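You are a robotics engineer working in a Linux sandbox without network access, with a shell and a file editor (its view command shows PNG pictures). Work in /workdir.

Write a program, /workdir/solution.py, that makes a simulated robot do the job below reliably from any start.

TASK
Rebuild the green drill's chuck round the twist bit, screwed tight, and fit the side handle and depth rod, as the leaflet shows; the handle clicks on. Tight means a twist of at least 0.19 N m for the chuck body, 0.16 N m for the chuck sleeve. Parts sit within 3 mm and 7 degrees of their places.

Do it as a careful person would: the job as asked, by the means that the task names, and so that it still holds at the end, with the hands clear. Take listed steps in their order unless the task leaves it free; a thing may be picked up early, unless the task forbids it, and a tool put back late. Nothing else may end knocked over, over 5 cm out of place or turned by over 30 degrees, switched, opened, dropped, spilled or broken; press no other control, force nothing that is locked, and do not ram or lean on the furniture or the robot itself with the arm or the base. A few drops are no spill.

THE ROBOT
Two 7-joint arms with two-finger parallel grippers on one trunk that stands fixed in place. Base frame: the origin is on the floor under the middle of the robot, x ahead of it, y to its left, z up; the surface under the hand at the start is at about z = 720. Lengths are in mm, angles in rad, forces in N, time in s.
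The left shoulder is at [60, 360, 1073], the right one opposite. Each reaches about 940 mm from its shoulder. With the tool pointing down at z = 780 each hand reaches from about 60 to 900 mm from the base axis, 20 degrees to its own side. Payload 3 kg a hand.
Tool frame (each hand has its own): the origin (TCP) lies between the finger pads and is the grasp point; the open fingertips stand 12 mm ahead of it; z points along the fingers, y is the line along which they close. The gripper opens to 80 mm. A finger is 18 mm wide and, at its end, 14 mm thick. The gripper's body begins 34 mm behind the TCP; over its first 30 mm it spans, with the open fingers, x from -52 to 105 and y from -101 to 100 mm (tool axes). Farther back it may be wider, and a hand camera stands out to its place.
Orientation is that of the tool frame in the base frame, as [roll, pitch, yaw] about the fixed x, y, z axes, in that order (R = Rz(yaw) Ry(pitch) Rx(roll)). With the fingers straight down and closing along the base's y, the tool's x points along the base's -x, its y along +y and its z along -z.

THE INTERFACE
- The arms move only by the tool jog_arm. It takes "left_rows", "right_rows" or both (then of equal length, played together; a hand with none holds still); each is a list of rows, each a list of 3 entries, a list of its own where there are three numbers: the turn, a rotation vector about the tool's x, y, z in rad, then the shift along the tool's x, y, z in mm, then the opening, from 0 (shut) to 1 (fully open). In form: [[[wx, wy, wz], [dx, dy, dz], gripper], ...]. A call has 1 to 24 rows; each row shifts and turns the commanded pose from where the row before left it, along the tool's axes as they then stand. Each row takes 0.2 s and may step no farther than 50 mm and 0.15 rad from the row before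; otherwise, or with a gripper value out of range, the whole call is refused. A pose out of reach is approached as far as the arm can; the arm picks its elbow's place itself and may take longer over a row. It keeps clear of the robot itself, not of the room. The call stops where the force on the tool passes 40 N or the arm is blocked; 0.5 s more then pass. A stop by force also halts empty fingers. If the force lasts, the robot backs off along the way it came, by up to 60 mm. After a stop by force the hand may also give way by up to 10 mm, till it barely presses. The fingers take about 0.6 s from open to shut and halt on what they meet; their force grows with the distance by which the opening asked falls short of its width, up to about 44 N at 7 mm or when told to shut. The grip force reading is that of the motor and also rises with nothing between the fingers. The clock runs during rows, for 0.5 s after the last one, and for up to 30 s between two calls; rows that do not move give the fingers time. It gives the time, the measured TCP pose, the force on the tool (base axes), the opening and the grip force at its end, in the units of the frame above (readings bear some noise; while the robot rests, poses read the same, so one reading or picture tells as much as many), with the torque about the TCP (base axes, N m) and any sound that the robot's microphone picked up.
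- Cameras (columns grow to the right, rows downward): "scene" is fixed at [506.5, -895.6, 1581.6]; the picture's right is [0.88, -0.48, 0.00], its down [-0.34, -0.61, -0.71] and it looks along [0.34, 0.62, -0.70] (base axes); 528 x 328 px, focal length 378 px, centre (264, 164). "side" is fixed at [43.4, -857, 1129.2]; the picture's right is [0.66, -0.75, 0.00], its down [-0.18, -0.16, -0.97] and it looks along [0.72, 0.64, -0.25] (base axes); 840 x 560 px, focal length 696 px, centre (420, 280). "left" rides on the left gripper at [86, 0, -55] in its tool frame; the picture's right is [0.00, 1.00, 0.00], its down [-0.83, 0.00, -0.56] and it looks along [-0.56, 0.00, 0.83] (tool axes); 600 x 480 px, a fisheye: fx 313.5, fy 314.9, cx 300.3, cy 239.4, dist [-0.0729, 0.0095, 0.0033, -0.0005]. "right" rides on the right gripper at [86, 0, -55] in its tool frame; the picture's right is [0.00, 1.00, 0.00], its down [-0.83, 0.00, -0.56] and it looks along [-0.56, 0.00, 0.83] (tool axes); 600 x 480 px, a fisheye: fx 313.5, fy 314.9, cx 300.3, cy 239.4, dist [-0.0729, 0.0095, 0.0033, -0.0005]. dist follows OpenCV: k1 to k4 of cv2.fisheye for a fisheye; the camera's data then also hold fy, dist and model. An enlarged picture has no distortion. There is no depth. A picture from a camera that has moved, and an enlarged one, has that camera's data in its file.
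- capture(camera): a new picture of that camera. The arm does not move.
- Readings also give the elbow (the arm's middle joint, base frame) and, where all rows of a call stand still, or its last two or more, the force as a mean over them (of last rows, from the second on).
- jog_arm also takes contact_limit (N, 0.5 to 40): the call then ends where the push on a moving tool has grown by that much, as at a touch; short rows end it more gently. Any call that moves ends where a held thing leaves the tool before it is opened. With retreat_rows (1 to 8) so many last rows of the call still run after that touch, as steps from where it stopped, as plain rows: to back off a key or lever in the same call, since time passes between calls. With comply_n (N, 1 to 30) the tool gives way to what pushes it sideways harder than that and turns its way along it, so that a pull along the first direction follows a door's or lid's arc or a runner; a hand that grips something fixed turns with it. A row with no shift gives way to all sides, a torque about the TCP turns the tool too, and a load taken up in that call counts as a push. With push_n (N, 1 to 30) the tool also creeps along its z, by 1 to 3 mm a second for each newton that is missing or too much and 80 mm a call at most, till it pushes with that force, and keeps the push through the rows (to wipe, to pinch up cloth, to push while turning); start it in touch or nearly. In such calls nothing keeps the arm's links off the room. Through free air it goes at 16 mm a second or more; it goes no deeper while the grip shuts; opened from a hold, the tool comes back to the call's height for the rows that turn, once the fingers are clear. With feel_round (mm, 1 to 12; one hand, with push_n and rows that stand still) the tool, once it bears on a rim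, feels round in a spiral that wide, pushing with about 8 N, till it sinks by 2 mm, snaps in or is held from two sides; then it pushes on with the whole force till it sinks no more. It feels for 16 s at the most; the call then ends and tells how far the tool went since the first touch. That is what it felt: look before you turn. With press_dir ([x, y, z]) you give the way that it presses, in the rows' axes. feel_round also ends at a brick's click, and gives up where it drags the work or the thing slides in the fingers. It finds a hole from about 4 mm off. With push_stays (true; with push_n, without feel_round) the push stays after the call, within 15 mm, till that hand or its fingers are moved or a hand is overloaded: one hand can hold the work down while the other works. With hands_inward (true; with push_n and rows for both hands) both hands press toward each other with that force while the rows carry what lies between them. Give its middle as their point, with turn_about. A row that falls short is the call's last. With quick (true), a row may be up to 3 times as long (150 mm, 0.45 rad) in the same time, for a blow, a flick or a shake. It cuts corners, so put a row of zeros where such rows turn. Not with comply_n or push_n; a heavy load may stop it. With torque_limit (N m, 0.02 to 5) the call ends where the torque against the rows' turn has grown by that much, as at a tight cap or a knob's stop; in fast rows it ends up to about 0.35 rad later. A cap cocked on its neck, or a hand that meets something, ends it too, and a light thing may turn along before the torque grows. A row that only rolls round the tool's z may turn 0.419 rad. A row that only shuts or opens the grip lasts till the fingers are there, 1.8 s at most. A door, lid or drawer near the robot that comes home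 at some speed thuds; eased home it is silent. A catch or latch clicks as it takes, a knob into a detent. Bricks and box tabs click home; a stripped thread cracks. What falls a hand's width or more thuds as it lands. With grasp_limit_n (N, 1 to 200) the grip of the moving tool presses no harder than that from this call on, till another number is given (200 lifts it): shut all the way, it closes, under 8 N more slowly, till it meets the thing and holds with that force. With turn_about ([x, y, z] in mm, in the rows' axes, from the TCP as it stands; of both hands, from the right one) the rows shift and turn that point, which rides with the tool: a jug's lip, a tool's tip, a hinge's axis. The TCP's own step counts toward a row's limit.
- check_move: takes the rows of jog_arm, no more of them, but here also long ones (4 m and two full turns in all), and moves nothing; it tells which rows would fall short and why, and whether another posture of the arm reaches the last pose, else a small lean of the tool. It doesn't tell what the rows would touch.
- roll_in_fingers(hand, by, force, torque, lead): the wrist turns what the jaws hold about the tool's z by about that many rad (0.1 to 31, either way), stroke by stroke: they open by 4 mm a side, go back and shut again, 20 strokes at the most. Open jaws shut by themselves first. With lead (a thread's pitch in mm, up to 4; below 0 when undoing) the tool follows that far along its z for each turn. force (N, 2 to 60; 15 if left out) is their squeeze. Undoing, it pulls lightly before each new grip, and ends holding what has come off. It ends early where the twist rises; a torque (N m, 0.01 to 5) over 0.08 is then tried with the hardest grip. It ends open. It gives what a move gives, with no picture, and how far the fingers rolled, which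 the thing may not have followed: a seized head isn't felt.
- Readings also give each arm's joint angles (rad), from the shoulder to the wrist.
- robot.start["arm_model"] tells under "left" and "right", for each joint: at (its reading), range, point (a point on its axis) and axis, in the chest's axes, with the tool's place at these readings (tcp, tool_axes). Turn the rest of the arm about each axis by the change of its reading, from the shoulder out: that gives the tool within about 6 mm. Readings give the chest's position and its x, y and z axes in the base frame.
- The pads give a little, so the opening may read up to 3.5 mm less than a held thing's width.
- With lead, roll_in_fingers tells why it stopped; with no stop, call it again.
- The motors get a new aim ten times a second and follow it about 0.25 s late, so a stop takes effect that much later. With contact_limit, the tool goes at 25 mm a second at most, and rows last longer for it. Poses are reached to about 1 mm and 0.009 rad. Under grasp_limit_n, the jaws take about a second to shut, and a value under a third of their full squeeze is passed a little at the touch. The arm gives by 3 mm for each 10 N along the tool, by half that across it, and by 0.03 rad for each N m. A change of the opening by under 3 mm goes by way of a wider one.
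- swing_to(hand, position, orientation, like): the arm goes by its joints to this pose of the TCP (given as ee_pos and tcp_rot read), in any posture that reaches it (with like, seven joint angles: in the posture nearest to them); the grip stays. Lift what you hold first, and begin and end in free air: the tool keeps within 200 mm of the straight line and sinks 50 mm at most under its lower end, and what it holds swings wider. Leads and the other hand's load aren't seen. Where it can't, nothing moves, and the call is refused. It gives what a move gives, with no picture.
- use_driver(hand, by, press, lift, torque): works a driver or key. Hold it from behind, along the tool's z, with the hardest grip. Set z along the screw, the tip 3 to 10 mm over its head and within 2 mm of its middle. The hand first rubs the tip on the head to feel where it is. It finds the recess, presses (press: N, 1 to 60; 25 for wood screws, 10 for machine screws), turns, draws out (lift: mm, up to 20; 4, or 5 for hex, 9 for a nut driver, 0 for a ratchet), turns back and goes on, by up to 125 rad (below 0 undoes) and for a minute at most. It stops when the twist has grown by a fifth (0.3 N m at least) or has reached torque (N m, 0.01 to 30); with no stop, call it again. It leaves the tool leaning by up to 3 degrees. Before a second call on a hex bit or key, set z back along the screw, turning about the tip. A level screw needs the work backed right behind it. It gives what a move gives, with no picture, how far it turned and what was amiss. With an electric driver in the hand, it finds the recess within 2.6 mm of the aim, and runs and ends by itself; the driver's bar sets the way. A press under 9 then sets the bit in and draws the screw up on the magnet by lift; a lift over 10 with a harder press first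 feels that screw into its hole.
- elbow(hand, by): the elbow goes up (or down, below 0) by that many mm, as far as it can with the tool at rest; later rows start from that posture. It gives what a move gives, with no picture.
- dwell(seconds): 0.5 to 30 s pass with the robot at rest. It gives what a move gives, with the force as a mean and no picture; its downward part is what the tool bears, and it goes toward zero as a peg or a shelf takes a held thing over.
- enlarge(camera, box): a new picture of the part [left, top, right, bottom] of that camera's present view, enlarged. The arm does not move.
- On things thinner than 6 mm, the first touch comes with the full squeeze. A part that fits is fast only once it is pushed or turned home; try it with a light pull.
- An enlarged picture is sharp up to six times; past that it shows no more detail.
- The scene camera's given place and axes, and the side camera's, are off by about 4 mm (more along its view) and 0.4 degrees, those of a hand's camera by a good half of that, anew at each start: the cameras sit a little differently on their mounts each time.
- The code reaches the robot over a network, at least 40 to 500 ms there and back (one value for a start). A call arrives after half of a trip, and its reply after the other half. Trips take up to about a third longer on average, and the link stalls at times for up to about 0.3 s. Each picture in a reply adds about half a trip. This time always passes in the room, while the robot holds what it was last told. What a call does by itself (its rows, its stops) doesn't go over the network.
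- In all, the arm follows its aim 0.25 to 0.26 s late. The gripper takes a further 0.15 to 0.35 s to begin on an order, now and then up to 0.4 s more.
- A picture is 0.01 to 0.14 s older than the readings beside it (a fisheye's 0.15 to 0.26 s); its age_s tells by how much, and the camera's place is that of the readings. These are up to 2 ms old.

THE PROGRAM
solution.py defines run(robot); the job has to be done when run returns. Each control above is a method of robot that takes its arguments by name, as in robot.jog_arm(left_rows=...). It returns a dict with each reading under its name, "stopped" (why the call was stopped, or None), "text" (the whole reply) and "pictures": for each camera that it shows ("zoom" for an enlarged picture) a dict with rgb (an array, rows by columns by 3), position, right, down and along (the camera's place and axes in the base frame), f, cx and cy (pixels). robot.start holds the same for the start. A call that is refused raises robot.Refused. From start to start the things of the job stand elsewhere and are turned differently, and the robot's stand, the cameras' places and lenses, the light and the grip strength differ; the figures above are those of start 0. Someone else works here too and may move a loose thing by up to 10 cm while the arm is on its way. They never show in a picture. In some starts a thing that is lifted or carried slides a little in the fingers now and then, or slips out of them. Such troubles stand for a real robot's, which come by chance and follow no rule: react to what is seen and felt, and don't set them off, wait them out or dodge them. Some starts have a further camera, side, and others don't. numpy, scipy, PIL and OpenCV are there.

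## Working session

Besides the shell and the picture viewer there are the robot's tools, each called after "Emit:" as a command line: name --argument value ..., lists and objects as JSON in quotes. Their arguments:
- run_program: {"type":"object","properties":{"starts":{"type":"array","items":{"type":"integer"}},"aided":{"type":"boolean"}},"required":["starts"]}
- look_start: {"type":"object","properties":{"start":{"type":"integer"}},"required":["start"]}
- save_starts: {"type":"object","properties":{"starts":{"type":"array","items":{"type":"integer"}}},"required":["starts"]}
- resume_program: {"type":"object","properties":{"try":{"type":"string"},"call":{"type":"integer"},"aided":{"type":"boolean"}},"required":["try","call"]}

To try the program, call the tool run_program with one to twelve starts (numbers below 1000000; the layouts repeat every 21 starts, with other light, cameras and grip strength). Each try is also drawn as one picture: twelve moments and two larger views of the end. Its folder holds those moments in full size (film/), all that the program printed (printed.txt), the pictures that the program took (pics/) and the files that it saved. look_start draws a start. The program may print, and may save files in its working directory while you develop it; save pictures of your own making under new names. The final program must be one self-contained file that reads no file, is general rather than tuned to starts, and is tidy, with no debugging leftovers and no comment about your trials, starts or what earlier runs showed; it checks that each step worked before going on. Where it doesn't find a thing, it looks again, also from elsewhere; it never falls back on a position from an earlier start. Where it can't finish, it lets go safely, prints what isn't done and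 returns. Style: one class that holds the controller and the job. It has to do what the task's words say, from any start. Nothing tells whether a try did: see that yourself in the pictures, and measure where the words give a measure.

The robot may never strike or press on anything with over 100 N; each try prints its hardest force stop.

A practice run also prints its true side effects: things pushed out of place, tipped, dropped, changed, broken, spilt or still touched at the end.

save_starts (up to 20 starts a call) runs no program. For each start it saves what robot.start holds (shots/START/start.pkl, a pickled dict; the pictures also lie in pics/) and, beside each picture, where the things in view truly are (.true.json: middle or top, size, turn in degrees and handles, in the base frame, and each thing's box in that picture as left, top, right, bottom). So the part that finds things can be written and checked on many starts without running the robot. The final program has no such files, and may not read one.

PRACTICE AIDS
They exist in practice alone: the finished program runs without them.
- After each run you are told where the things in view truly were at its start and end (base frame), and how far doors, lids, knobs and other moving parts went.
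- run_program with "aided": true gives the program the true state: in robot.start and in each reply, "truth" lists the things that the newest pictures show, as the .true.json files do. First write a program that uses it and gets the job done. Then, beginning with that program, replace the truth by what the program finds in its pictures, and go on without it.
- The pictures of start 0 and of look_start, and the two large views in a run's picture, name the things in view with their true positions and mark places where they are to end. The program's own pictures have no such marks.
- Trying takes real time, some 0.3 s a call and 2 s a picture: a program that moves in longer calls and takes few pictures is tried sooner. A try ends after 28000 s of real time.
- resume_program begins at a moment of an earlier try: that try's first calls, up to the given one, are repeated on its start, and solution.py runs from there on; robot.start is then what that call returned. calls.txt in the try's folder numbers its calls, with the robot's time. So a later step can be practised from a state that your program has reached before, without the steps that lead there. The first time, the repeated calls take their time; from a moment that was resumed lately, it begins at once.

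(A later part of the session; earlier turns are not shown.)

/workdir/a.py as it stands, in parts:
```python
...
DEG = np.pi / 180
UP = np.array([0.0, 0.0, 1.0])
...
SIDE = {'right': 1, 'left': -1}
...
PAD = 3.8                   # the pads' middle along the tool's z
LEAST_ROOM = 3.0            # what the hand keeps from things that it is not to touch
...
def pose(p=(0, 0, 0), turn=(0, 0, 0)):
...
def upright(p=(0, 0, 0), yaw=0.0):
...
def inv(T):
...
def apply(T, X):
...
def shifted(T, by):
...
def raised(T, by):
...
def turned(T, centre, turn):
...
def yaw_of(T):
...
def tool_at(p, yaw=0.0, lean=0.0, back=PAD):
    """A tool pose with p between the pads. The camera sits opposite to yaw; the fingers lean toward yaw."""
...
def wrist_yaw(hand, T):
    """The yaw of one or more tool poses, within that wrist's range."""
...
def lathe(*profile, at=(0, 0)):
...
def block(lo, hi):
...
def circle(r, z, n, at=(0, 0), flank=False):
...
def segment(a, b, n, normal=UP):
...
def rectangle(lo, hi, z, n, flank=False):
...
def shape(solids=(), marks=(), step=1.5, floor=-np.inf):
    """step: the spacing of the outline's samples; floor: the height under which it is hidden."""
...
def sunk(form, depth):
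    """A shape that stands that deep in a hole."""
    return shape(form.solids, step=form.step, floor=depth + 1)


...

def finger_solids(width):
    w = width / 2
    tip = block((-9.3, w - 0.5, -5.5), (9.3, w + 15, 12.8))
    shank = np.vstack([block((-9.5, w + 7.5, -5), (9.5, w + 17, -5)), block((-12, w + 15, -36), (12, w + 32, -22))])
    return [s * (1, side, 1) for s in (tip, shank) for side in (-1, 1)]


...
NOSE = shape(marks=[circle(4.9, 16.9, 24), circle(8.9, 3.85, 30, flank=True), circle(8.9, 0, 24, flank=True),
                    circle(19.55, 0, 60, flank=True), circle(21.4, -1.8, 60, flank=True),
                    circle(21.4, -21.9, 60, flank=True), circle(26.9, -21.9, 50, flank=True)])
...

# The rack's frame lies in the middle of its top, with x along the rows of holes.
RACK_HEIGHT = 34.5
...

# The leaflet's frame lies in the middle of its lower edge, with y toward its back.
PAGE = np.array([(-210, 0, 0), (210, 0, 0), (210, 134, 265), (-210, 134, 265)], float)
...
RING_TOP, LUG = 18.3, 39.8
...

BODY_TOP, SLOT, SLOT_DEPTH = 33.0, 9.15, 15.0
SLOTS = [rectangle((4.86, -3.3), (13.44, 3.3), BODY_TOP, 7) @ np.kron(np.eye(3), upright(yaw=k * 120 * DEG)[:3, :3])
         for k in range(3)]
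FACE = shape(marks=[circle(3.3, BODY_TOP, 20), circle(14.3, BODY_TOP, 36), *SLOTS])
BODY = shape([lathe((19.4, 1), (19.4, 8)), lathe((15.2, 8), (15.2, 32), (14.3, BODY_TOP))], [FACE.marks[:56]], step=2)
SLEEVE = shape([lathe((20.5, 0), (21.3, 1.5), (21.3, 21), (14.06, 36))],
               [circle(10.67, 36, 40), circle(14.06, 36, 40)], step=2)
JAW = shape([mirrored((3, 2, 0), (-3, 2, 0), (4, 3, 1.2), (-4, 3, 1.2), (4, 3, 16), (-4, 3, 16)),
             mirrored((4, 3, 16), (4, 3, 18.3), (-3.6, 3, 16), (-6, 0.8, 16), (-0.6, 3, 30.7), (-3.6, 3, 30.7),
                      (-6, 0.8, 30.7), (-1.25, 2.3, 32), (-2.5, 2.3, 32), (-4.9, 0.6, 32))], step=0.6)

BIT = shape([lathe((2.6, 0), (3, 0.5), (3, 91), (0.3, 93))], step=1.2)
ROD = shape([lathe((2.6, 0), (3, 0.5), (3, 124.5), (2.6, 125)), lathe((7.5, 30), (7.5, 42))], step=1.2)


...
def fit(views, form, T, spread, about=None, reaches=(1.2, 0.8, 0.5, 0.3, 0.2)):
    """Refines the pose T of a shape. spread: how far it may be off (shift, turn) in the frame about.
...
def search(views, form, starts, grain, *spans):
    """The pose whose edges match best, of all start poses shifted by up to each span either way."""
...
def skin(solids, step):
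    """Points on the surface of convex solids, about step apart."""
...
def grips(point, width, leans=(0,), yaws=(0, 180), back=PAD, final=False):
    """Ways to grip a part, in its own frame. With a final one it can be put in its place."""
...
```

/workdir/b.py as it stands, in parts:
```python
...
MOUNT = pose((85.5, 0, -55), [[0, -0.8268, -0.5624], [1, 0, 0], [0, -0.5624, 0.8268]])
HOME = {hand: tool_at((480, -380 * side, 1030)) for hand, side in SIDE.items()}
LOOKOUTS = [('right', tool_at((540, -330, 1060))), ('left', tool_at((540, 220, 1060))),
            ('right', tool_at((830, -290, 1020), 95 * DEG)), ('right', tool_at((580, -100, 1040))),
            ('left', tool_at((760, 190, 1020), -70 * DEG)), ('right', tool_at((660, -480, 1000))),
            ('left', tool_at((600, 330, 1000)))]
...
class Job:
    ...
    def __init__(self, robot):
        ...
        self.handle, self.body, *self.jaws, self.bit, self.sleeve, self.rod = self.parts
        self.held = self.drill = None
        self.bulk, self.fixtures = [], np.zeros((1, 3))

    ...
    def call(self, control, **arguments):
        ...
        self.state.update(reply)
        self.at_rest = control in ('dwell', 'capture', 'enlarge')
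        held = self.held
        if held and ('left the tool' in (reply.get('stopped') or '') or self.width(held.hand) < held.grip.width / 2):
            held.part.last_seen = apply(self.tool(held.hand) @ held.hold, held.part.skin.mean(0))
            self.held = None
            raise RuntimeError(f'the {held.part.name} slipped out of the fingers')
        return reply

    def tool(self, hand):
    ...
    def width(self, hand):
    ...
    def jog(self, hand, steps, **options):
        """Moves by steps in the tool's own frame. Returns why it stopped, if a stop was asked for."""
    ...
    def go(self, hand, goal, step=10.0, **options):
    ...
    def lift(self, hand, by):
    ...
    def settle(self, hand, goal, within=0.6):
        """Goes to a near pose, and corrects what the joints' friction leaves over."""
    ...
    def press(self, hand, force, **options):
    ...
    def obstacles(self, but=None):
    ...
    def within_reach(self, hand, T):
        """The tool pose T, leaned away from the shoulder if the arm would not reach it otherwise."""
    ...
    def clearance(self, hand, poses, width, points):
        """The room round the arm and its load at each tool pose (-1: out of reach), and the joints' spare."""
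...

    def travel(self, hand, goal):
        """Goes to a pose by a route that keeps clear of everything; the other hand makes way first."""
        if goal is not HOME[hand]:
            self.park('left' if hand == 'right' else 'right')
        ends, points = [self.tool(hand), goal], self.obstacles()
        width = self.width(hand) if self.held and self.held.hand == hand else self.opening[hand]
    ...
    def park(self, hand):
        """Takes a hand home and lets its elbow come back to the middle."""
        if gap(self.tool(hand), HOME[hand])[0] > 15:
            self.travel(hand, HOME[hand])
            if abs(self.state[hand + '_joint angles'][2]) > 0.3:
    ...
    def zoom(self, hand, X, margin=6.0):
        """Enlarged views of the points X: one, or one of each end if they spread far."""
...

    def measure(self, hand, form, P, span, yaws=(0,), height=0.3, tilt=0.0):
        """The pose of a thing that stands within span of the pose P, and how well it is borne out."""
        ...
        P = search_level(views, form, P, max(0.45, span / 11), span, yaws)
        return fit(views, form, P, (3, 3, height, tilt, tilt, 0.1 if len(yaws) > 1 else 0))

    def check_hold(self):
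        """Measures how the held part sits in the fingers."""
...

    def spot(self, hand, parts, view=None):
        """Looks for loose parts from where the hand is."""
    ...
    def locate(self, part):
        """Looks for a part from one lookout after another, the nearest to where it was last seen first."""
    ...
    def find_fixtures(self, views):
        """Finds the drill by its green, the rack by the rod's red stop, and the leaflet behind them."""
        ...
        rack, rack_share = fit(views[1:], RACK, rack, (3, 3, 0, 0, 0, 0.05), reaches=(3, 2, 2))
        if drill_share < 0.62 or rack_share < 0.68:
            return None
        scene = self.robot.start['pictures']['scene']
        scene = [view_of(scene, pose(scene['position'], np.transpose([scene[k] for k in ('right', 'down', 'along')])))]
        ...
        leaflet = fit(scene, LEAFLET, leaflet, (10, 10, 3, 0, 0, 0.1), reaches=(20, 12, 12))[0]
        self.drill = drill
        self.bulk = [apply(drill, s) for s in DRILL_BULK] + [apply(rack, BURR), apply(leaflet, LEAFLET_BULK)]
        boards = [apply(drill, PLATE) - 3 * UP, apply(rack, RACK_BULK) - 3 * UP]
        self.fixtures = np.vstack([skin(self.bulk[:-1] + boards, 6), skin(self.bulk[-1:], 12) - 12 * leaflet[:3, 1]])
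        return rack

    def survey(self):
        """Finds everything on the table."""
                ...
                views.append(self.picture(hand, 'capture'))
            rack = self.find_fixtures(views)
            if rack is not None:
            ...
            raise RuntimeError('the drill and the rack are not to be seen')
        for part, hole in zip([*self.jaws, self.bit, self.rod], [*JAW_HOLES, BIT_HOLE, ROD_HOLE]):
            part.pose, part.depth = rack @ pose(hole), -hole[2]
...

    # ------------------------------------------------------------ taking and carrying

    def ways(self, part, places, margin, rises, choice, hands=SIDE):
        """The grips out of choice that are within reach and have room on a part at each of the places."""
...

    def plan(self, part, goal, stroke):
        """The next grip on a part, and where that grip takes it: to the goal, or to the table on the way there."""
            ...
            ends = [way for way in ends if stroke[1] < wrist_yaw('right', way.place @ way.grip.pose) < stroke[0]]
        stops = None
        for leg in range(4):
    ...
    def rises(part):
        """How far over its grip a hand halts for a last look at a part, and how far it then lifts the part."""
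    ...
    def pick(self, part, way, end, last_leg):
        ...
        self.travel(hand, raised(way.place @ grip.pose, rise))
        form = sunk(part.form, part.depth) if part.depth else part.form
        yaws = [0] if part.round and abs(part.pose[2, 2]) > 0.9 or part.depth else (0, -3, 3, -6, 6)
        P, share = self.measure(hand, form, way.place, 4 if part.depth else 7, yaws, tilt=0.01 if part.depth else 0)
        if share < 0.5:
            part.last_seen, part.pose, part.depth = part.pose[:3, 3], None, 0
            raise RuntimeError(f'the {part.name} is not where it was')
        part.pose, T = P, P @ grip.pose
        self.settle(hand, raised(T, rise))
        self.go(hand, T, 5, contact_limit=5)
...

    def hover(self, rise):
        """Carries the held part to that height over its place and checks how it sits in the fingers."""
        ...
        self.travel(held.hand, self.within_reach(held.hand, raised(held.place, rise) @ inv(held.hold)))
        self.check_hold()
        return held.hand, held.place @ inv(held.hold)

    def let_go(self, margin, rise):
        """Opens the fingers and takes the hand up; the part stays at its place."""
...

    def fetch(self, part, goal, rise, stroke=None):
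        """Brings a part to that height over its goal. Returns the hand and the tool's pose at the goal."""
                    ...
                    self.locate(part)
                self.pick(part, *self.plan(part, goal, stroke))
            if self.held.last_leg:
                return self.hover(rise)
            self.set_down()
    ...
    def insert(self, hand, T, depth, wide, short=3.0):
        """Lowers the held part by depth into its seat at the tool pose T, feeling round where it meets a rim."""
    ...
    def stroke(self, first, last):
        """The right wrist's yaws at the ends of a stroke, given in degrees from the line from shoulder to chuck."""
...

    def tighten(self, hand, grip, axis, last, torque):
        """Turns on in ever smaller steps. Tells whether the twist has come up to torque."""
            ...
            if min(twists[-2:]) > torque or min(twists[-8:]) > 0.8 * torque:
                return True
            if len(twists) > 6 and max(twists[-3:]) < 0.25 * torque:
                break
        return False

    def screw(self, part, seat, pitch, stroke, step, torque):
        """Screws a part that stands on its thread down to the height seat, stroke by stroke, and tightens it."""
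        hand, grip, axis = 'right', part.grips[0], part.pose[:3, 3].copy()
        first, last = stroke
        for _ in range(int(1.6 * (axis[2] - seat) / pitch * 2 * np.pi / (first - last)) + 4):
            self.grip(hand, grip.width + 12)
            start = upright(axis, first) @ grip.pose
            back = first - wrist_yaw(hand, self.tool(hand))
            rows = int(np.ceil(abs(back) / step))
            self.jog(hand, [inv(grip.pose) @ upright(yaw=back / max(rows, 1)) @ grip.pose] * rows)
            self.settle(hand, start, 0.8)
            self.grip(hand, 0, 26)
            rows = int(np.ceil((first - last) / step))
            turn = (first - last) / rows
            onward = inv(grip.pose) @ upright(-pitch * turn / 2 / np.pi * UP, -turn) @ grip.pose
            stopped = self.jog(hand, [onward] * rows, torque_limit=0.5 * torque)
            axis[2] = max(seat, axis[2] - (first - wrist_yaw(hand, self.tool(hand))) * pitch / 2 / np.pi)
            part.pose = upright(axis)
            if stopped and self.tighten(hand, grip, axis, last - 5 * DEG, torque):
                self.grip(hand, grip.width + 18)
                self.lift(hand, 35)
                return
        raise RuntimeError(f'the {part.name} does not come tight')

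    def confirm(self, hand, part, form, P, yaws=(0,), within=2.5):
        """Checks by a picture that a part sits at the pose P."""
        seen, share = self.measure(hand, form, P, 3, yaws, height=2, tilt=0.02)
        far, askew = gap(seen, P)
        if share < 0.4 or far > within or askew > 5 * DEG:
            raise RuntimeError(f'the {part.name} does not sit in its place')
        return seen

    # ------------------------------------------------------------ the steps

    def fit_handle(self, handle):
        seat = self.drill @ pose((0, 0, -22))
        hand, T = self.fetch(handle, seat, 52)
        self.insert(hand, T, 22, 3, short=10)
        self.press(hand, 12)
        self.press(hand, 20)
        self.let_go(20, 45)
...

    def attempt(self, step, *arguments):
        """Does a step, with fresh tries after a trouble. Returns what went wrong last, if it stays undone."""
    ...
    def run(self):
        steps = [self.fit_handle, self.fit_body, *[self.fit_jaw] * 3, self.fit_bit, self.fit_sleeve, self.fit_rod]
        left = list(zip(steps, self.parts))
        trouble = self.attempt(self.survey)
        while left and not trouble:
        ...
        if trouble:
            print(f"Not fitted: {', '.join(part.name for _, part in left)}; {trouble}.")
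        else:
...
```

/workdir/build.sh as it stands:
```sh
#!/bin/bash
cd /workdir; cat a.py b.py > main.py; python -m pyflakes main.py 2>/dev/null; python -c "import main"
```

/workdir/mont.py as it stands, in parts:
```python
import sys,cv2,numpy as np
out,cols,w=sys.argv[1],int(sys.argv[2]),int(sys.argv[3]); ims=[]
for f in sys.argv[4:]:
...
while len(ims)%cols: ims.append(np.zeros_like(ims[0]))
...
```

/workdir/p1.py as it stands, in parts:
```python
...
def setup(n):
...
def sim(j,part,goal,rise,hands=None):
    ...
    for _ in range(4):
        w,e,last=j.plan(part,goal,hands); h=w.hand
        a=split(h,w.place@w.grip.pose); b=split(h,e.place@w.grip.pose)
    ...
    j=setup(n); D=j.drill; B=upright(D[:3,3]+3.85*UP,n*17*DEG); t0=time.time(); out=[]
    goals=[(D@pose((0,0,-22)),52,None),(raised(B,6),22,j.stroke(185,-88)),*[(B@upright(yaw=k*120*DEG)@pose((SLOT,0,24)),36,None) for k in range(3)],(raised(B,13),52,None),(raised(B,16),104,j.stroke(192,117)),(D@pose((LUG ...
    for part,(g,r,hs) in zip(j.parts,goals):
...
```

```bash
cd /workdir; python - <<'E'
import re
a=open('a.py').read(); b=open('b.py').read()
def sub(s,old,new):
    assert s.count(old)==1,(s.count(old),old)
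    return s.replace(old,new)
def between(s,start,end,new):
    i=s.index(start); j=s.index(end,i); return s[:i]+new+s[j:]

a=sub(a,'''def finger_solids(width):
    w = width / 2''','''def finger_solids(width):
    """The fingers and the near part of the gripper's body, as the hand's camera sees them."""
    w = width / 2''')
a=sub(a,'''    return [s * (1, side, 1) for s in (tip, shank) for side in (-1, 1)]''','''    return [s * (1, side, 1) for s in (tip, shank) for side in (-1, 1)] + [block((-25, -60, -60), (25, 60, -34))]''')
a=between(a,"# The rack's frame lies","# The leaflet's frame","")
a=sub(a,'''BIT = shape([lathe((2.6, 0), (3, 0.5), (3, 91), (0.3, 93))], step=1.2)
ROD = shape([lathe((2.6, 0), (3, 0.5), (3, 124.5), (2.6, 125)), lathe((7.5, 30), (7.5, 42))], step=1.2)
''','''BIT = shape([lathe((2.6, 0), (2.87, 0.5), (2.87, 91), (0.3, 93))], step=1.2)
ROD = shape([lathe((2.6, 0), (2.96, 0.5), (2.96, 124.5), (2.6, 125)), lathe((7.5, 30), (7.5, 42))], step=1.2)

# The rack's frame lies in the middle of its top, with x along the rows of holes.
RACK_HEIGHT = 34.4
RACK_BULK = block((-85, -45, -RACK_HEIGHT), (85, 45, 0))
HOLES = [(-50, -25, -9.5), (0, -25, -9.5), (50, -25, -9.5), (0, 25, -28.5), (60, 25, -29.5)]
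BURR = lathe((3, 0), (3, 32), at=(-60, 25))
RACK = shape([solid + hole for form, hole in zip((JAW, JAW, JAW, BIT, ROD), HOLES) for solid in form.solids],
             [rectangle(RACK_BULK[0], RACK_BULK[-1], 0, 24), rectangle(RACK_BULK[0], RACK_BULK[-1], -RACK_HEIGHT, 20, True),
              circle(4.5, 1, 10, (75, 0)), circle(4.5, 1, 10, (-75, 0))], step=4, floor=1)
''')
open('a.py','w').write(a)

b=sub(b,'''        self.held = self.drill = None
''','''        self.held = self.drill = self.rack = None
        self.heard = ''
''')
b=sub(b,'''        self.at_rest = control in''','''        self.heard += reply.get('heard') or ''
        self.at_rest = control in''')
b=sub(b,'''    def travel(self, hand, goal):
        """Goes to a pose by a route that keeps clear of everything; the other hand makes way first."""
        if goal is not HOME[hand]:
            self.park('left' if hand == 'right' else 'right')
''','''    def travel(self, hand, goal, alone=True):
        """Goes to a pose by a route that keeps clear of everything; the other hand makes way first."""
        if alone:
            self.park(OTHER[hand])
''')
b=sub(b,"self.travel(hand, HOME[hand])","self.travel(hand, HOME[hand], alone=False)")
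b=sub(b,"HOME = {hand","OTHER = {'right': 'left', 'left': 'right'}\nHOME = {hand")
b=between(b,"    def check_hold(self):","    def spot(",'''    def side_views(self, X, landmark, P):
        """The free hand's views of the points X over the drill, set right by a landmark at the pose P."""
        hand = OTHER[self.held.hand]
        self.opening[hand] = 80.0
        self.travel(hand, tool_at(self.drill[:3, 3] + (0, -270 * SIDE[hand], 110), SIDE[hand] * 90 * DEG, 25 * DEG), False)
        views = self.zoom(hand, apply(P, landmark.points))
        across = views[0].camera[:3, 0]
        seen = search(views, landmark, [P], 0.6, 4 * across, 4 * UP)
        seen, share = fit(views, landmark, seen, (3, 0.03, 3, 0, 0, 0), upright(P[:3, 3], yaw_of(views[0].camera)))
        views = self.zoom(hand, X, 20)
        for view in views:
            view.camera = shifted(view.camera, (P - seen)[:3, 3] * (share > 0.5))
        return views

    def check_hold(self, *landmark):
        """Measures how the held part sits in the fingers; with a landmark, from the side as well."""
        held = self.held
        T, form = self.tool(held.hand), held.part.form
        X = apply(T @ held.hold, held.part.skin)
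        views = (self.side_views(X, *landmark) if landmark else []) + self.zoom(held.hand, X)
        down = T[:3, 1] * T[2, 1] - UP
        down /= np.linalg.norm(down)
        pads = pose(apply(T, (0, 0, PAD)), np.c_[np.cross(T[:3, 1], down), T[:3, 1], down])
        grain = max(0.5, form.step / 2)
        notch = 3 * grain / np.linalg.norm(X - pads[:3, 3], axis=1).max()
        fits = []
        for slide, span, turn in ((0, 1.5, 0), (6, 9, 6 * DEG), (6, 9, 24 * DEG)):
            turns = notch * np.arange(-round(turn / notch), round(turn / notch) + 1)
            starts = [shifted(turned(T @ held.hold, pads[:3, 3], a * T[:3, 1]), slide * down) for a in turns]
            P = search(views, form, starts, grain, (0.5 + 0.15 * span) * pads[:3, 0], span * down)
            P, share = fit(views, form, P, (0.5, 0.4, 3, 0.03, 0.04, 0.03), pads)
            fits.append((share - 0.05 * len(fits), inv(T) @ P))
            if share > 0.75:
                break
        share, hold = max(fits, key=lambda entry: entry[0])
        if share > 0.45:
            held.hold = hold

''')
b=sub(b,'''        self.drill = drill
        self.bulk =''','''        self.drill, self.rack = drill, rack
        self.bulk =''')
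b=sub(b,'''        if drill_share < 0.62 or rack_share < 0.68:
            return None
''','''        if drill_share < 0.62 or rack_share < 0.65:
            return False
''')
b=sub(b,'''        return rack

''','''        return True

    def look_closely(self, hand, name, form, P, height):
        """The exact pose of a fixture, from that height over it."""
        self.opening[hand] = 80.0
        for yaw in (0, 60, -45):
            self.travel(hand, self.within_reach(hand, tool_at(P[:3, 3] + height * UP, SIDE[hand] * yaw * DEG)))
            seen, share = self.measure(hand, form, P, 6, (0, -1, 1), height=0.5)
            if share > 0.55:
                return seen
        raise RuntimeError(f'the {name} is not to be seen from near')

''')
b=between(b,"            rack = self.find_fixtures(views)","    # ------------------------------------------------------------ taking",'''            if self.find_fixtures(views):
                break
        else:
            raise RuntimeError('the drill and the rack are not to be seen')
        racked = list(zip([*self.jaws, self.bit, self.rod], HOLES))
        for part, hole in racked:
            part.pose, part.depth = self.rack @ pose(hole), -hole[2]
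        for (hand, _), view in zip(LOOKOUTS, views):
            self.spot(hand, [part for part in self.parts if part.pose is None], view)
        for part in self.parts:
            if part.pose is None:
                self.locate(part)
        self.rack = self.look_closely('left', 'rack', RACK, self.rack, 115)
        for part, hole in racked:
            part.pose = self.rack @ pose(hole)
        self.drill = self.look_closely('right', "drill's spindle", NOSE, self.drill, 50)

''')
b=sub(b,'''    def measure(self, hand, form, P, span, yaws=(0,), height=0.3, tilt=0.0):''','''    def measure(self, hand, form, P, span, yaws=(0,), height=0.3):''')
b=sub(b,"(3, 3, height, tilt, tilt, 0.1 if","(3, 3, height, 0, 0, 0.1 if")
b=sub(b,"yaws, tilt=0.01 if part.depth else 0)","yaws)")
b=sub(b,'''        part.pose, T = P, P @ grip.pose
''','''        part.pose = way.place if part.depth else P
        T = part.pose @ grip.pose
''')
b=between(b,"    def plan(self","        stops = None",'''    def plan(self, part, goal):
        """The next grip on a part, and where that grip takes it: to the goal, or to the table on the way there."""
        picks = self.ways(part, [part.pose], 22, (0, *self.rises(part)), part.grips)
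        ends = self.ways(part, [goal], 10, (0, 13), [grip for grip in part.grips if grip.final])
''')
b=sub(b,"def hover(self, rise):","def hover(self, rise, *landmark):")
b=sub(b,"        self.check_hold()\n","        self.check_hold(*landmark)\n")
b=sub(b,"def fetch(self, part, goal, rise, stroke=None):","def fetch(self, part, goal, rise, *landmark):")
b=sub(b,"self.plan(part, goal, stroke)","self.plan(part, goal)")
b=sub(b,"return self.hover(rise)","return self.hover(rise, *landmark)")
b=between(b,"    def screw(self","    def attempt(",'''    def screw(self, part, seat, pitch, stroke, step, torque):
        """Screws a part that stands on its thread down to the height seat, stroke by stroke, and tightens it."""
        hand, grip, axis = 'right', part.grips[0], part.pose[:3, 3].copy()
        first, last = stroke
        self.opening[hand] = grip.width + 18
        self.travel(hand, self.within_reach(hand, upright(axis + 30 * UP, first) @ grip.pose))
        self.go(hand, upright(axis, first) @ grip.pose, 5, contact_limit=5)
        for _ in range(int(1.6 * (axis[2] - seat) / pitch * 2 * np.pi / (first - last)) + 4):
            self.settle(hand, upright(axis, first) @ grip.pose, 0.8)
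            self.grip(hand, 0, 26)
            stopped = self.turn(hand, grip, last - first, step, pitch, torque_limit=0.5 * torque)
            axis[2] = max(seat, axis[2] - (first - wrist_yaw(hand, self.tool(hand))) * pitch / 2 / np.pi)
            part.pose = upright(axis)
            if stopped and self.tighten(hand, grip, axis, last - 5 * DEG, torque):
                self.grip(hand, grip.width + 18)
                self.lift(hand, 35)
                part.pose = upright((*axis[:2], seat))
                return
            self.grip(hand, grip.width + 12)
            self.turn(hand, grip, first - wrist_yaw(hand, self.tool(hand)), step)
        raise RuntimeError(f'the {part.name} does not come tight')

    def sits(self, hand, form, P):
        """Tells whether pictures show a shape at the pose P, and neither higher nor lower."""
        for _ in range(3):
            X = apply(P, skin(form.solids, 5))
            views = self.zoom(hand, X[X[:, 2] > P[2, 3] + form.floor], 8)
            seen = search(views, form, [P], 0.5, 1.5 * views[0].camera[:3, 0], 7 * UP)
            about = upright(X.mean(0), yaw_of(views[0].camera))
            seen, share = fit(views, form, seen, (1, 0.03, 3, 0.01, 0.01, 0.02), about)
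            if share > 0.45 and abs(seen[2, 3] - P[2, 3]) < 2.5:
                return True
            self.lift(hand, 15)
        return False

    def leave(self, margin, rise, sunk_by=0):
        """Lets go of the held part in its seat, and checks that it stays there."""
        hand, part = self.held.hand, self.held.part
        self.let_go(margin, rise)
        if not self.sits(hand, sunk(part.form, sunk_by), part.pose):
            self.lose(part, part.pose, 'does not stay in its place')

    # ------------------------------------------------------------ the steps

    def fit_handle(self, handle):
        hand, T = self.fetch(handle, self.drill @ pose((0, 0, -21.6)), 52)
        self.heard = ''
        self.insert(hand, T, 22, 3, short=10)
        self.press(hand, 15)
        if 'snap' not in self.heard:
            self.press(hand, 30)
        if self.tool(hand)[2, 3] > T[2, 3] + 2.5:
            raise RuntimeError('the side handle does not click on')
        self.leave(20, 45)

    def set_body(self, body):
        hand, T = self.fetch(body, upright(self.drill[:3, 3] + 10.2 * UP), 22)
        self.insert(hand, T, 7, 3, short=3.5)
        self.leave(18, 30)

    def screw_body(self, body):
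        self.screw(body, self.drill[2, 3] + 4.2, 1.27, self.stroke(185, -88), 0.3, 0.3)
        seen, share = self.measure('right', FACE, body.pose, 1.5, range(0, 120, 4), height=0.7)
        if share < 0.6:
            raise RuntimeError('the chuck body does not sit in its place')
        body.pose = seen

    def fit_jaw(self, jaw):
        number = [other is jaw for other in self.jaws].index(True)
        slot = self.body.pose @ upright(yaw=number * 120 * DEG) @ pose((SLOT, 0, BODY_TOP - SLOT_DEPTH))
        hand, T = self.fetch(jaw, raised(slot, 6), 36)
        self.insert(hand, raised(T, -3), 12, 2, short=5)
        self.held.place = slot
        self.leave(9, 25, SLOT_DEPTH)

    def fit_bit(self, bit):
        hand, T = self.fetch(bit, raised(self.body.pose, BODY_TOP - SLOT_DEPTH), 46, BODY, self.body.pose)
        self.insert(hand, T, 32, 3, short=5)
        self.press(hand, 10)
        self.leave(16, 20, 33)

    def set_sleeve(self, sleeve):
        hand, T = self.fetch(sleeve, raised(self.body.pose, 16), 104)
        self.settle(hand, raised(T, 100), 1)
        self.go(hand, raised(T, 40), 5, contact_limit=5)
        self.insert(hand, T, 34, 3, short=4)
        self.leave(18, 30)

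    def screw_sleeve(self, sleeve):
        self.screw(sleeve, self.body.pose[2, 3] + 11.5, 1.5, self.stroke(192, 117), 0.14, 0.26)
        if not self.sits('right', SLEEVE, sleeve.pose):
            raise RuntimeError('the chuck sleeve does not sit in its place')

    def fit_rod(self, rod):
        hand, T = self.fetch(rod, self.handle.pose @ pose((LUG, 0, RING_TOP - 30)), 45, EYE, self.handle.pose)
        self.insert(hand, T, 30, 3, short=5)
        self.press(hand, 10)
        self.leave(16, 20, 29)

    def back_off(self):
        """Takes the hands up until they are clear of everything; an empty one opens first."""
        for hand in SIDE:
            for step in range(8):
                if self.clearance(hand, [self.tool(hand)], self.width(hand), self.obstacles())[0][0] > LEAST_ROOM + 2:
                    break
                if step == 0 and not self.held and self.width(hand) > 1:
                    self.grip(hand, self.width(hand) + 10)
                self.go(hand, raised(self.tool(hand), 15), 5, contact_limit=15)

''')
b=sub(b,'''    def tighten(self''','''    def turn(self, hand, grip, by, step, pitch=0.0, **options):
        """Turns the hand round the axis of the part that it would hold with that grip, following a thread."""
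        rows = int(abs(by) / step) + 1
        onward = upright(pitch * by / rows / 2 / np.pi * UP, by / rows)
        return self.jog(hand, [inv(grip.pose) @ onward @ grip.pose] * rows, **options)

    def tighten(self''')
b=sub(b,'''            held.part.last_seen = apply(self.tool(held.hand) @ held.hold, held.part.skin.mean(0))
            self.held = None
            raise RuntimeError(f'the {held.part.name} slipped out of the fingers')
        return reply
''','''            self.lose(held.part, self.tool(held.hand) @ held.hold, 'slipped out of the fingers')
        return reply

    def lose(self, part, P, how):
        """Notes that a part is no longer at the pose P, and ends the step."""
        part.last_seen, part.pose, part.depth = apply(P, part.skin.mean(0)), None, 0
        self.held = None
        raise RuntimeError(f'the {part.name} {how}')
''')
b=sub(b,'''            part.last_seen, part.pose, part.depth = part.pose[:3, 3], None, 0
            raise RuntimeError(f'the {part.name} is not where it was')
''','''            self.lose(part, part.pose, 'is not where it was')
''')
b=between(b,"        steps = [self.fit_handle","        trouble = self.attempt(self.survey)",'''        left = [(self.fit_handle, self.handle), (self.set_body, self.body), (self.screw_body, self.body),
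                *[(self.fit_jaw, jaw) for jaw in self.jaws], (self.fit_bit, self.bit),
                (self.set_sleeve, self.sleeve), (self.screw_sleeve, self.sleeve), (self.fit_rod, self.rod)]
''')
b=sub(b,"', '.join(part.name for _, part in left)","', '.join(dict.fromkeys(part.name for _, part in left))")
open('b.py','w').write(b)
a=open('a.py').read()
a=sub(a,'''    return shape(form.solids, step=form.step, floor=depth + 1)''','''    return shape(form.solids, step=form.step, floor=depth + 1) if depth else form''')
a=sub(a,'''
BODY_TOP, SLOT,''','''EYE = shape(marks=[circle(3.3, RING_TOP, 16, (LUG, 0)), *[segment((47.5, y, 0), (47.5, y, RING_TOP), 12, (1, 0, 0))
                                                         for y in (-7.4, 7.4)],
                   segment((47.5, -7.4, RING_TOP), (47.5, 7.4, RING_TOP), 10), segment((47.5, -7.4, 0), (47.5, 7.4, 0), 10, (1, 0, 0))])

BODY_TOP, SLOT,''')
open('a.py','w').write(a)
E
sed -i 's/form = sunk(part.form, part.depth) if part.depth else part.form/form = sunk(part.form, part.depth)/' b.py; ./build.sh; sed -i "s/\[\*JAW_HOLES, BIT_HOLE, ROD_HOLE\]/HOLES/; s/j.plan(part,goal,hands)/j.plan(part,goal)/; s/(raised(B,13),52/(raised(B,18),46/" p1.py; time python p1.py 0 1 4
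```

```text
0 54s rows685 handle r1(26>70 c0.7,0.6 r13) | body r0(-0>-0 c0.4,0.2 r11) | jaw l0(-90>0 c0.6,1.6 r9) r4(-0>-0 c0.4,0.8 r11) | jaw l12(0>-90 c0.6,1.8 r9) r8(-0>-60 c0.4,0.8 r11) | jaw l12(0>-90 c0.7,1.8 r7) r8(-0>60 c0.4,0.8 r11) | bit l0(-60>-20 c0.4,0.4 r8) | sleeve r0(70>-80 c1.1,0.8 r10) | rod l2(-60>10 c0.6,0.9 r9)
1 53s rows646 handle l5(16>-120 c0.6,2.0 r14) r1(40>70 c0.7,0.6 r13) | body r0(-0>-3 c0.4,0.4 r11) | jaw l5(-90>17 c0.7,1.2 r9) | jaw l12(0>-90 c0.6,1.8 r9) l8(0>-43 c0.4,0.8 r11) | jaw l12(0>-90 c0.7,1.8 r7) r8(-0>77 c0.4,0.8 r11) | bit l0(-60>-3 c0.4,0.4 r8) | sleeve r0(-80>-83 c1.1,0.8 r10) | rod l0(-60>20 c0.4,0.6 r9)
4 53s rows641 handle l5(-56>-120 c0.6,2.0 r14) r1(40>70 c0.7,0.6 r13) | body r0(60>-2 c0.4,0.3 r11) | jaw l0(-90>0 c0.6,1.7 r9) r4(-0>68 c0.4,0.9 r11) | jaw l12(0>-90 c0.6,1.7 r9) r8(-0>8 c0.4,0.7 r11) | jaw l12(0>-90 c0.7,1.9 r7) r7(-0>128 c0.4,0.9 r11) | bit l0(-60>-2 c0.4,0.4 r8) | FAIL the chuck sleeve cannot be gripped where it lies | rod l0(-60>10 c0.4,0.7 r8)
real	2m44.985s
user	2m44.149s
sys	0m0.251s
```

```bash
cd /workdir; ls runs/015_start2/ov | tr '\n' ' '; python mont.py tmp/m.png 3 520 runs/015_start2/ov/0078* runs/015_start2/ov/0449* runs/015_start2/ov/0437* runs/015_start2/ov/0279*
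```

```text
0005_calibrate_X0.jpg 0005_calibrate_X1.jpg 0010_calibrate_X0.jpg 0010_calibrate_X1.jpg 0016_find_fixtures_DRILL0.jpg 0016_find_fixtures_DRILL1.jpg 0016_find_fixtures_LEAFLET0.jpg 0016_find_fixtures_RACK0.jpg 0017_spot_HANDLE0.jpg 0018_spot_BODY0.jpg 0019_spot_SLEEVE0.jpg 0023_survey_NOSE0.jpg 0028_pick_HANDLE0.jpg 0028_pick_HANDLE1.jpg 0034_spot_HANDLE0.jpg 0035_spot_HANDLE0.jpg 0040_pick_HANDLE0.jpg 0040_pick_HANDLE1.jpg 0051_check_hold_HANDLE0.jpg 0051_check_hold_HANDLE1.jpg 0060_pick_HANDLE0.jpg 0060_pick_HANDLE1.jpg 0067_check_hold_HANDLE0.jpg 0067_check_hold_HANDLE1.jpg 0078_confirm_HANDLE0.jpg 0078_confirm_HANDLE1.jpg 0081_pick_BODY0.jpg 0088_check_hold_BODY0.jpg 0135_fit_body_FACE0.jpg 0140_pick_JAW0.jpg 0150_check_hold_JAW0.jpg 0158_pick_JAW0.jpg 0168_check_hold_JAW0.jpg 0177_confirm_JAW0.jpg 0182_pick_JAW0.jpg 0191_check_hold_JAW0.jpg 0199_pick_JAW0.jpg 0207_check_hold_JAW0.jpg 0216_confirm_JAW0.jpg 0220_pick_JAW0.jpg 0229_check_hold_JAW0.jpg 0237_pick_JAW0.jpg 0245_check_hold_JAW0.jpg 0255_confirm_JAW0.jpg 0259_pick_BIT0.jpg 0269_check_hold_BIT0.jpg 0269_check_hold_BIT1.jpg 0279_confirm_BIT0.jpg 0286_pick_BIT0.jpg 0295_check_hold_BIT0.jpg 0295_check_hold_BIT1.jpg 0306_confirm_BIT0.jpg 0310_pick_SLEEVE0.jpg 0319_check_hold_SLEEVE0.jpg 0410_confirm_SLEEVE0.jpg 0418_pick_ROD0.jpg 0418_pick_ROD1.jpg 0427_check_hold_ROD0.jpg 0427_check_hold_ROD1.jpg 0437_check_hold_ROD0.jpg 0437_check_hold_ROD1.jpg 0449_confirm_ROD0.jpg 0449_confirm_ROD1.jpg 
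```

View /workdir/tmp/m.png

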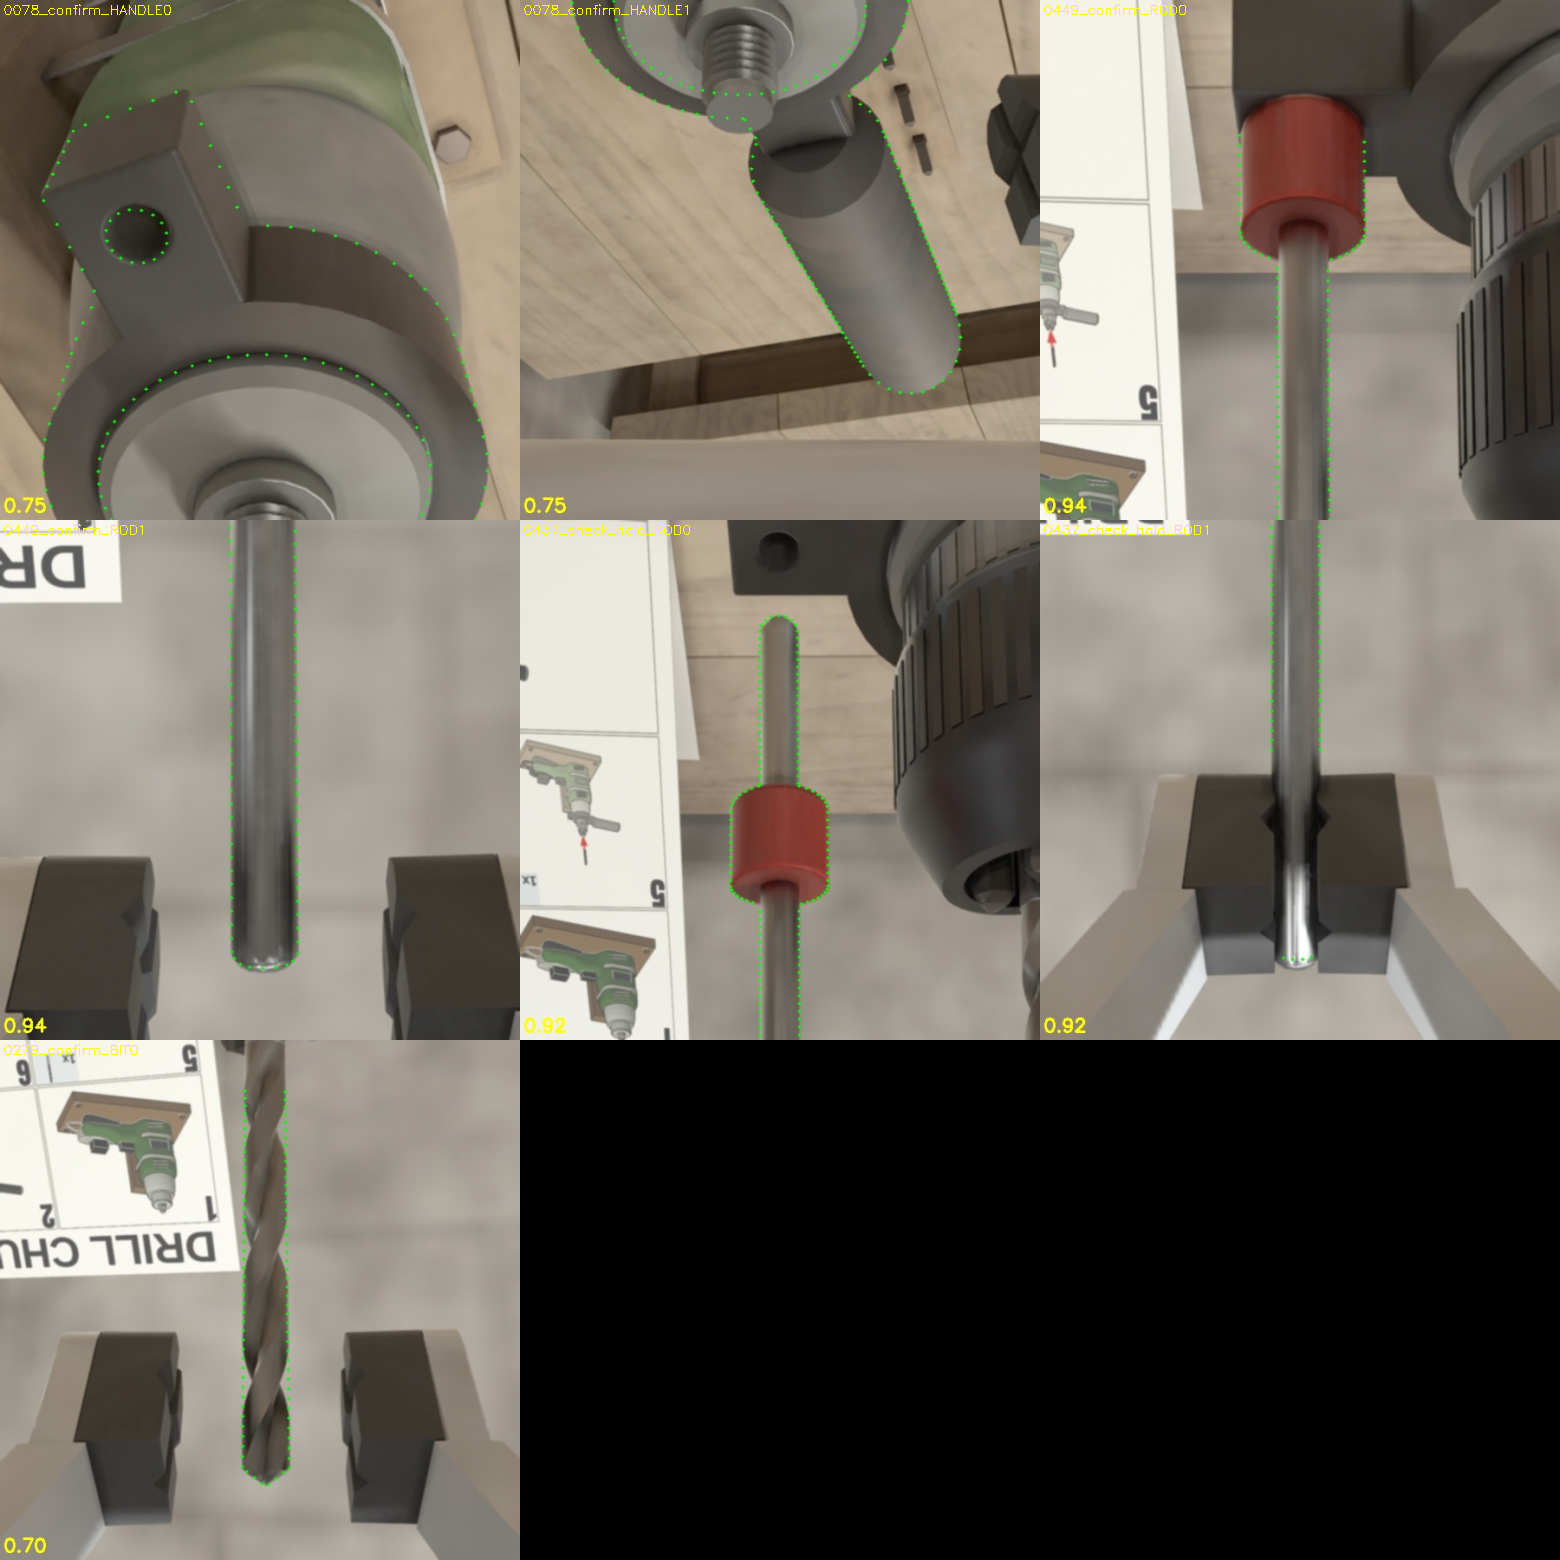

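```bash
cd /workdir; cat > ed.py <<'E'
def sub(s,old,new):
    assert s.count(old)==1,(s.count(old),old)
    return s.replace(old,new)
def between(s,start,end,new):
    i=s.index(start); j=s.index(end,i); return s[:i]+new+s[j:]
a=open('/workdir/a.py').read(); b=open('/workdir/b.py').read()
def save(a,b):
    open('/workdir/a.py','w').write(a); open('/workdir/b.py','w').write(b)
E
python - <<'E'
from ed import *
a=between(a,"EYE = shape","\nBODY_TOP, SLOT,","")
b=sub(b,"45, EYE, self.handle.pose)","45, SLEEVE, self.sleeve.pose)")
b=between(b,"    def sits(","    # ------------------------------------------------------------ the steps",'''    def sits(self, hand, part, depth=0):
        """Tells whether pictures show a part in its seat, neither higher nor lower, and notes how it is turned."""
        P, form = part.pose, sunk(part.form, depth)
        X = apply(P, part.skin[part.skin[:, 2] > form.floor])
        starts = [P @ upright(yaw=a * DEG) for a in ([0] if part.round else range(-3, 4))]
        for _ in range(3):
            views = self.zoom(hand, X, 8)
            seen = search(views, form, starts, 0.5, 1.5 * views[0].camera[:3, 0], 7 * UP)
            about = upright(P[:3, 3], yaw_of(views[0].camera))
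            seen, share = fit(views, form, seen, (1, 0.03, 3, 0.005, 0.005, 0.02), about)
            if share > 0.45 and abs(seen[2, 3] - P[2, 3]) < 2.5:
                part.pose = upright(P[:3, 3], yaw_of(seen))
                return True
            self.lift(hand, 15)
        return False

    def leave(self, margin, rise, depth=0):
        """Lets go of the held part, which is that deep in its seat, and checks that it stays there."""
        hand, part = self.held.hand, self.held.part
        self.let_go(margin, rise)
        if not self.sits(hand, part, depth):
            self.lose(part, part.pose, 'does not stay in its place')

''')
b=sub(b,"self.sits('right', SLEEVE, sleeve.pose)","self.sits('right', sleeve)")
save(a,b)
E
./build.sh
cat > q4.py <<'E'
from p1 import *
j=setup(4); part=j.sleeve; pts=j.obstacles(part); res=[]
for roll in (0,-10,10,-20,20,-30,30):
  best=[]
  for zg in (14,20):
    C=[(y,l) for y in range(0,360,6) for l in range(-60,61,5)]
    poses=[]
    for y,l in C:
        T=tool_at(part.pose[:3,3]+zg*UP,y*DEG,l*DEG,8); ax=np.array([np.cos(y*DEG),np.sin(y*DEG),0])
        poses.append(turned(T,part.pose[:3,3]+zg*UP,roll*DEG*ax))
    r,s=j.clearance('right',poses,54,pts)
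    best+=[(round(r[i],1),round(s[i],2),C[i],zg) for i in np.argsort(-r)[:3]]
  print(roll,sorted(best,reverse=True)[:5],flush=True)
E
nohup python q4.py > tmp/q4.txt 2>&1 &
```

```text
(no output)
```

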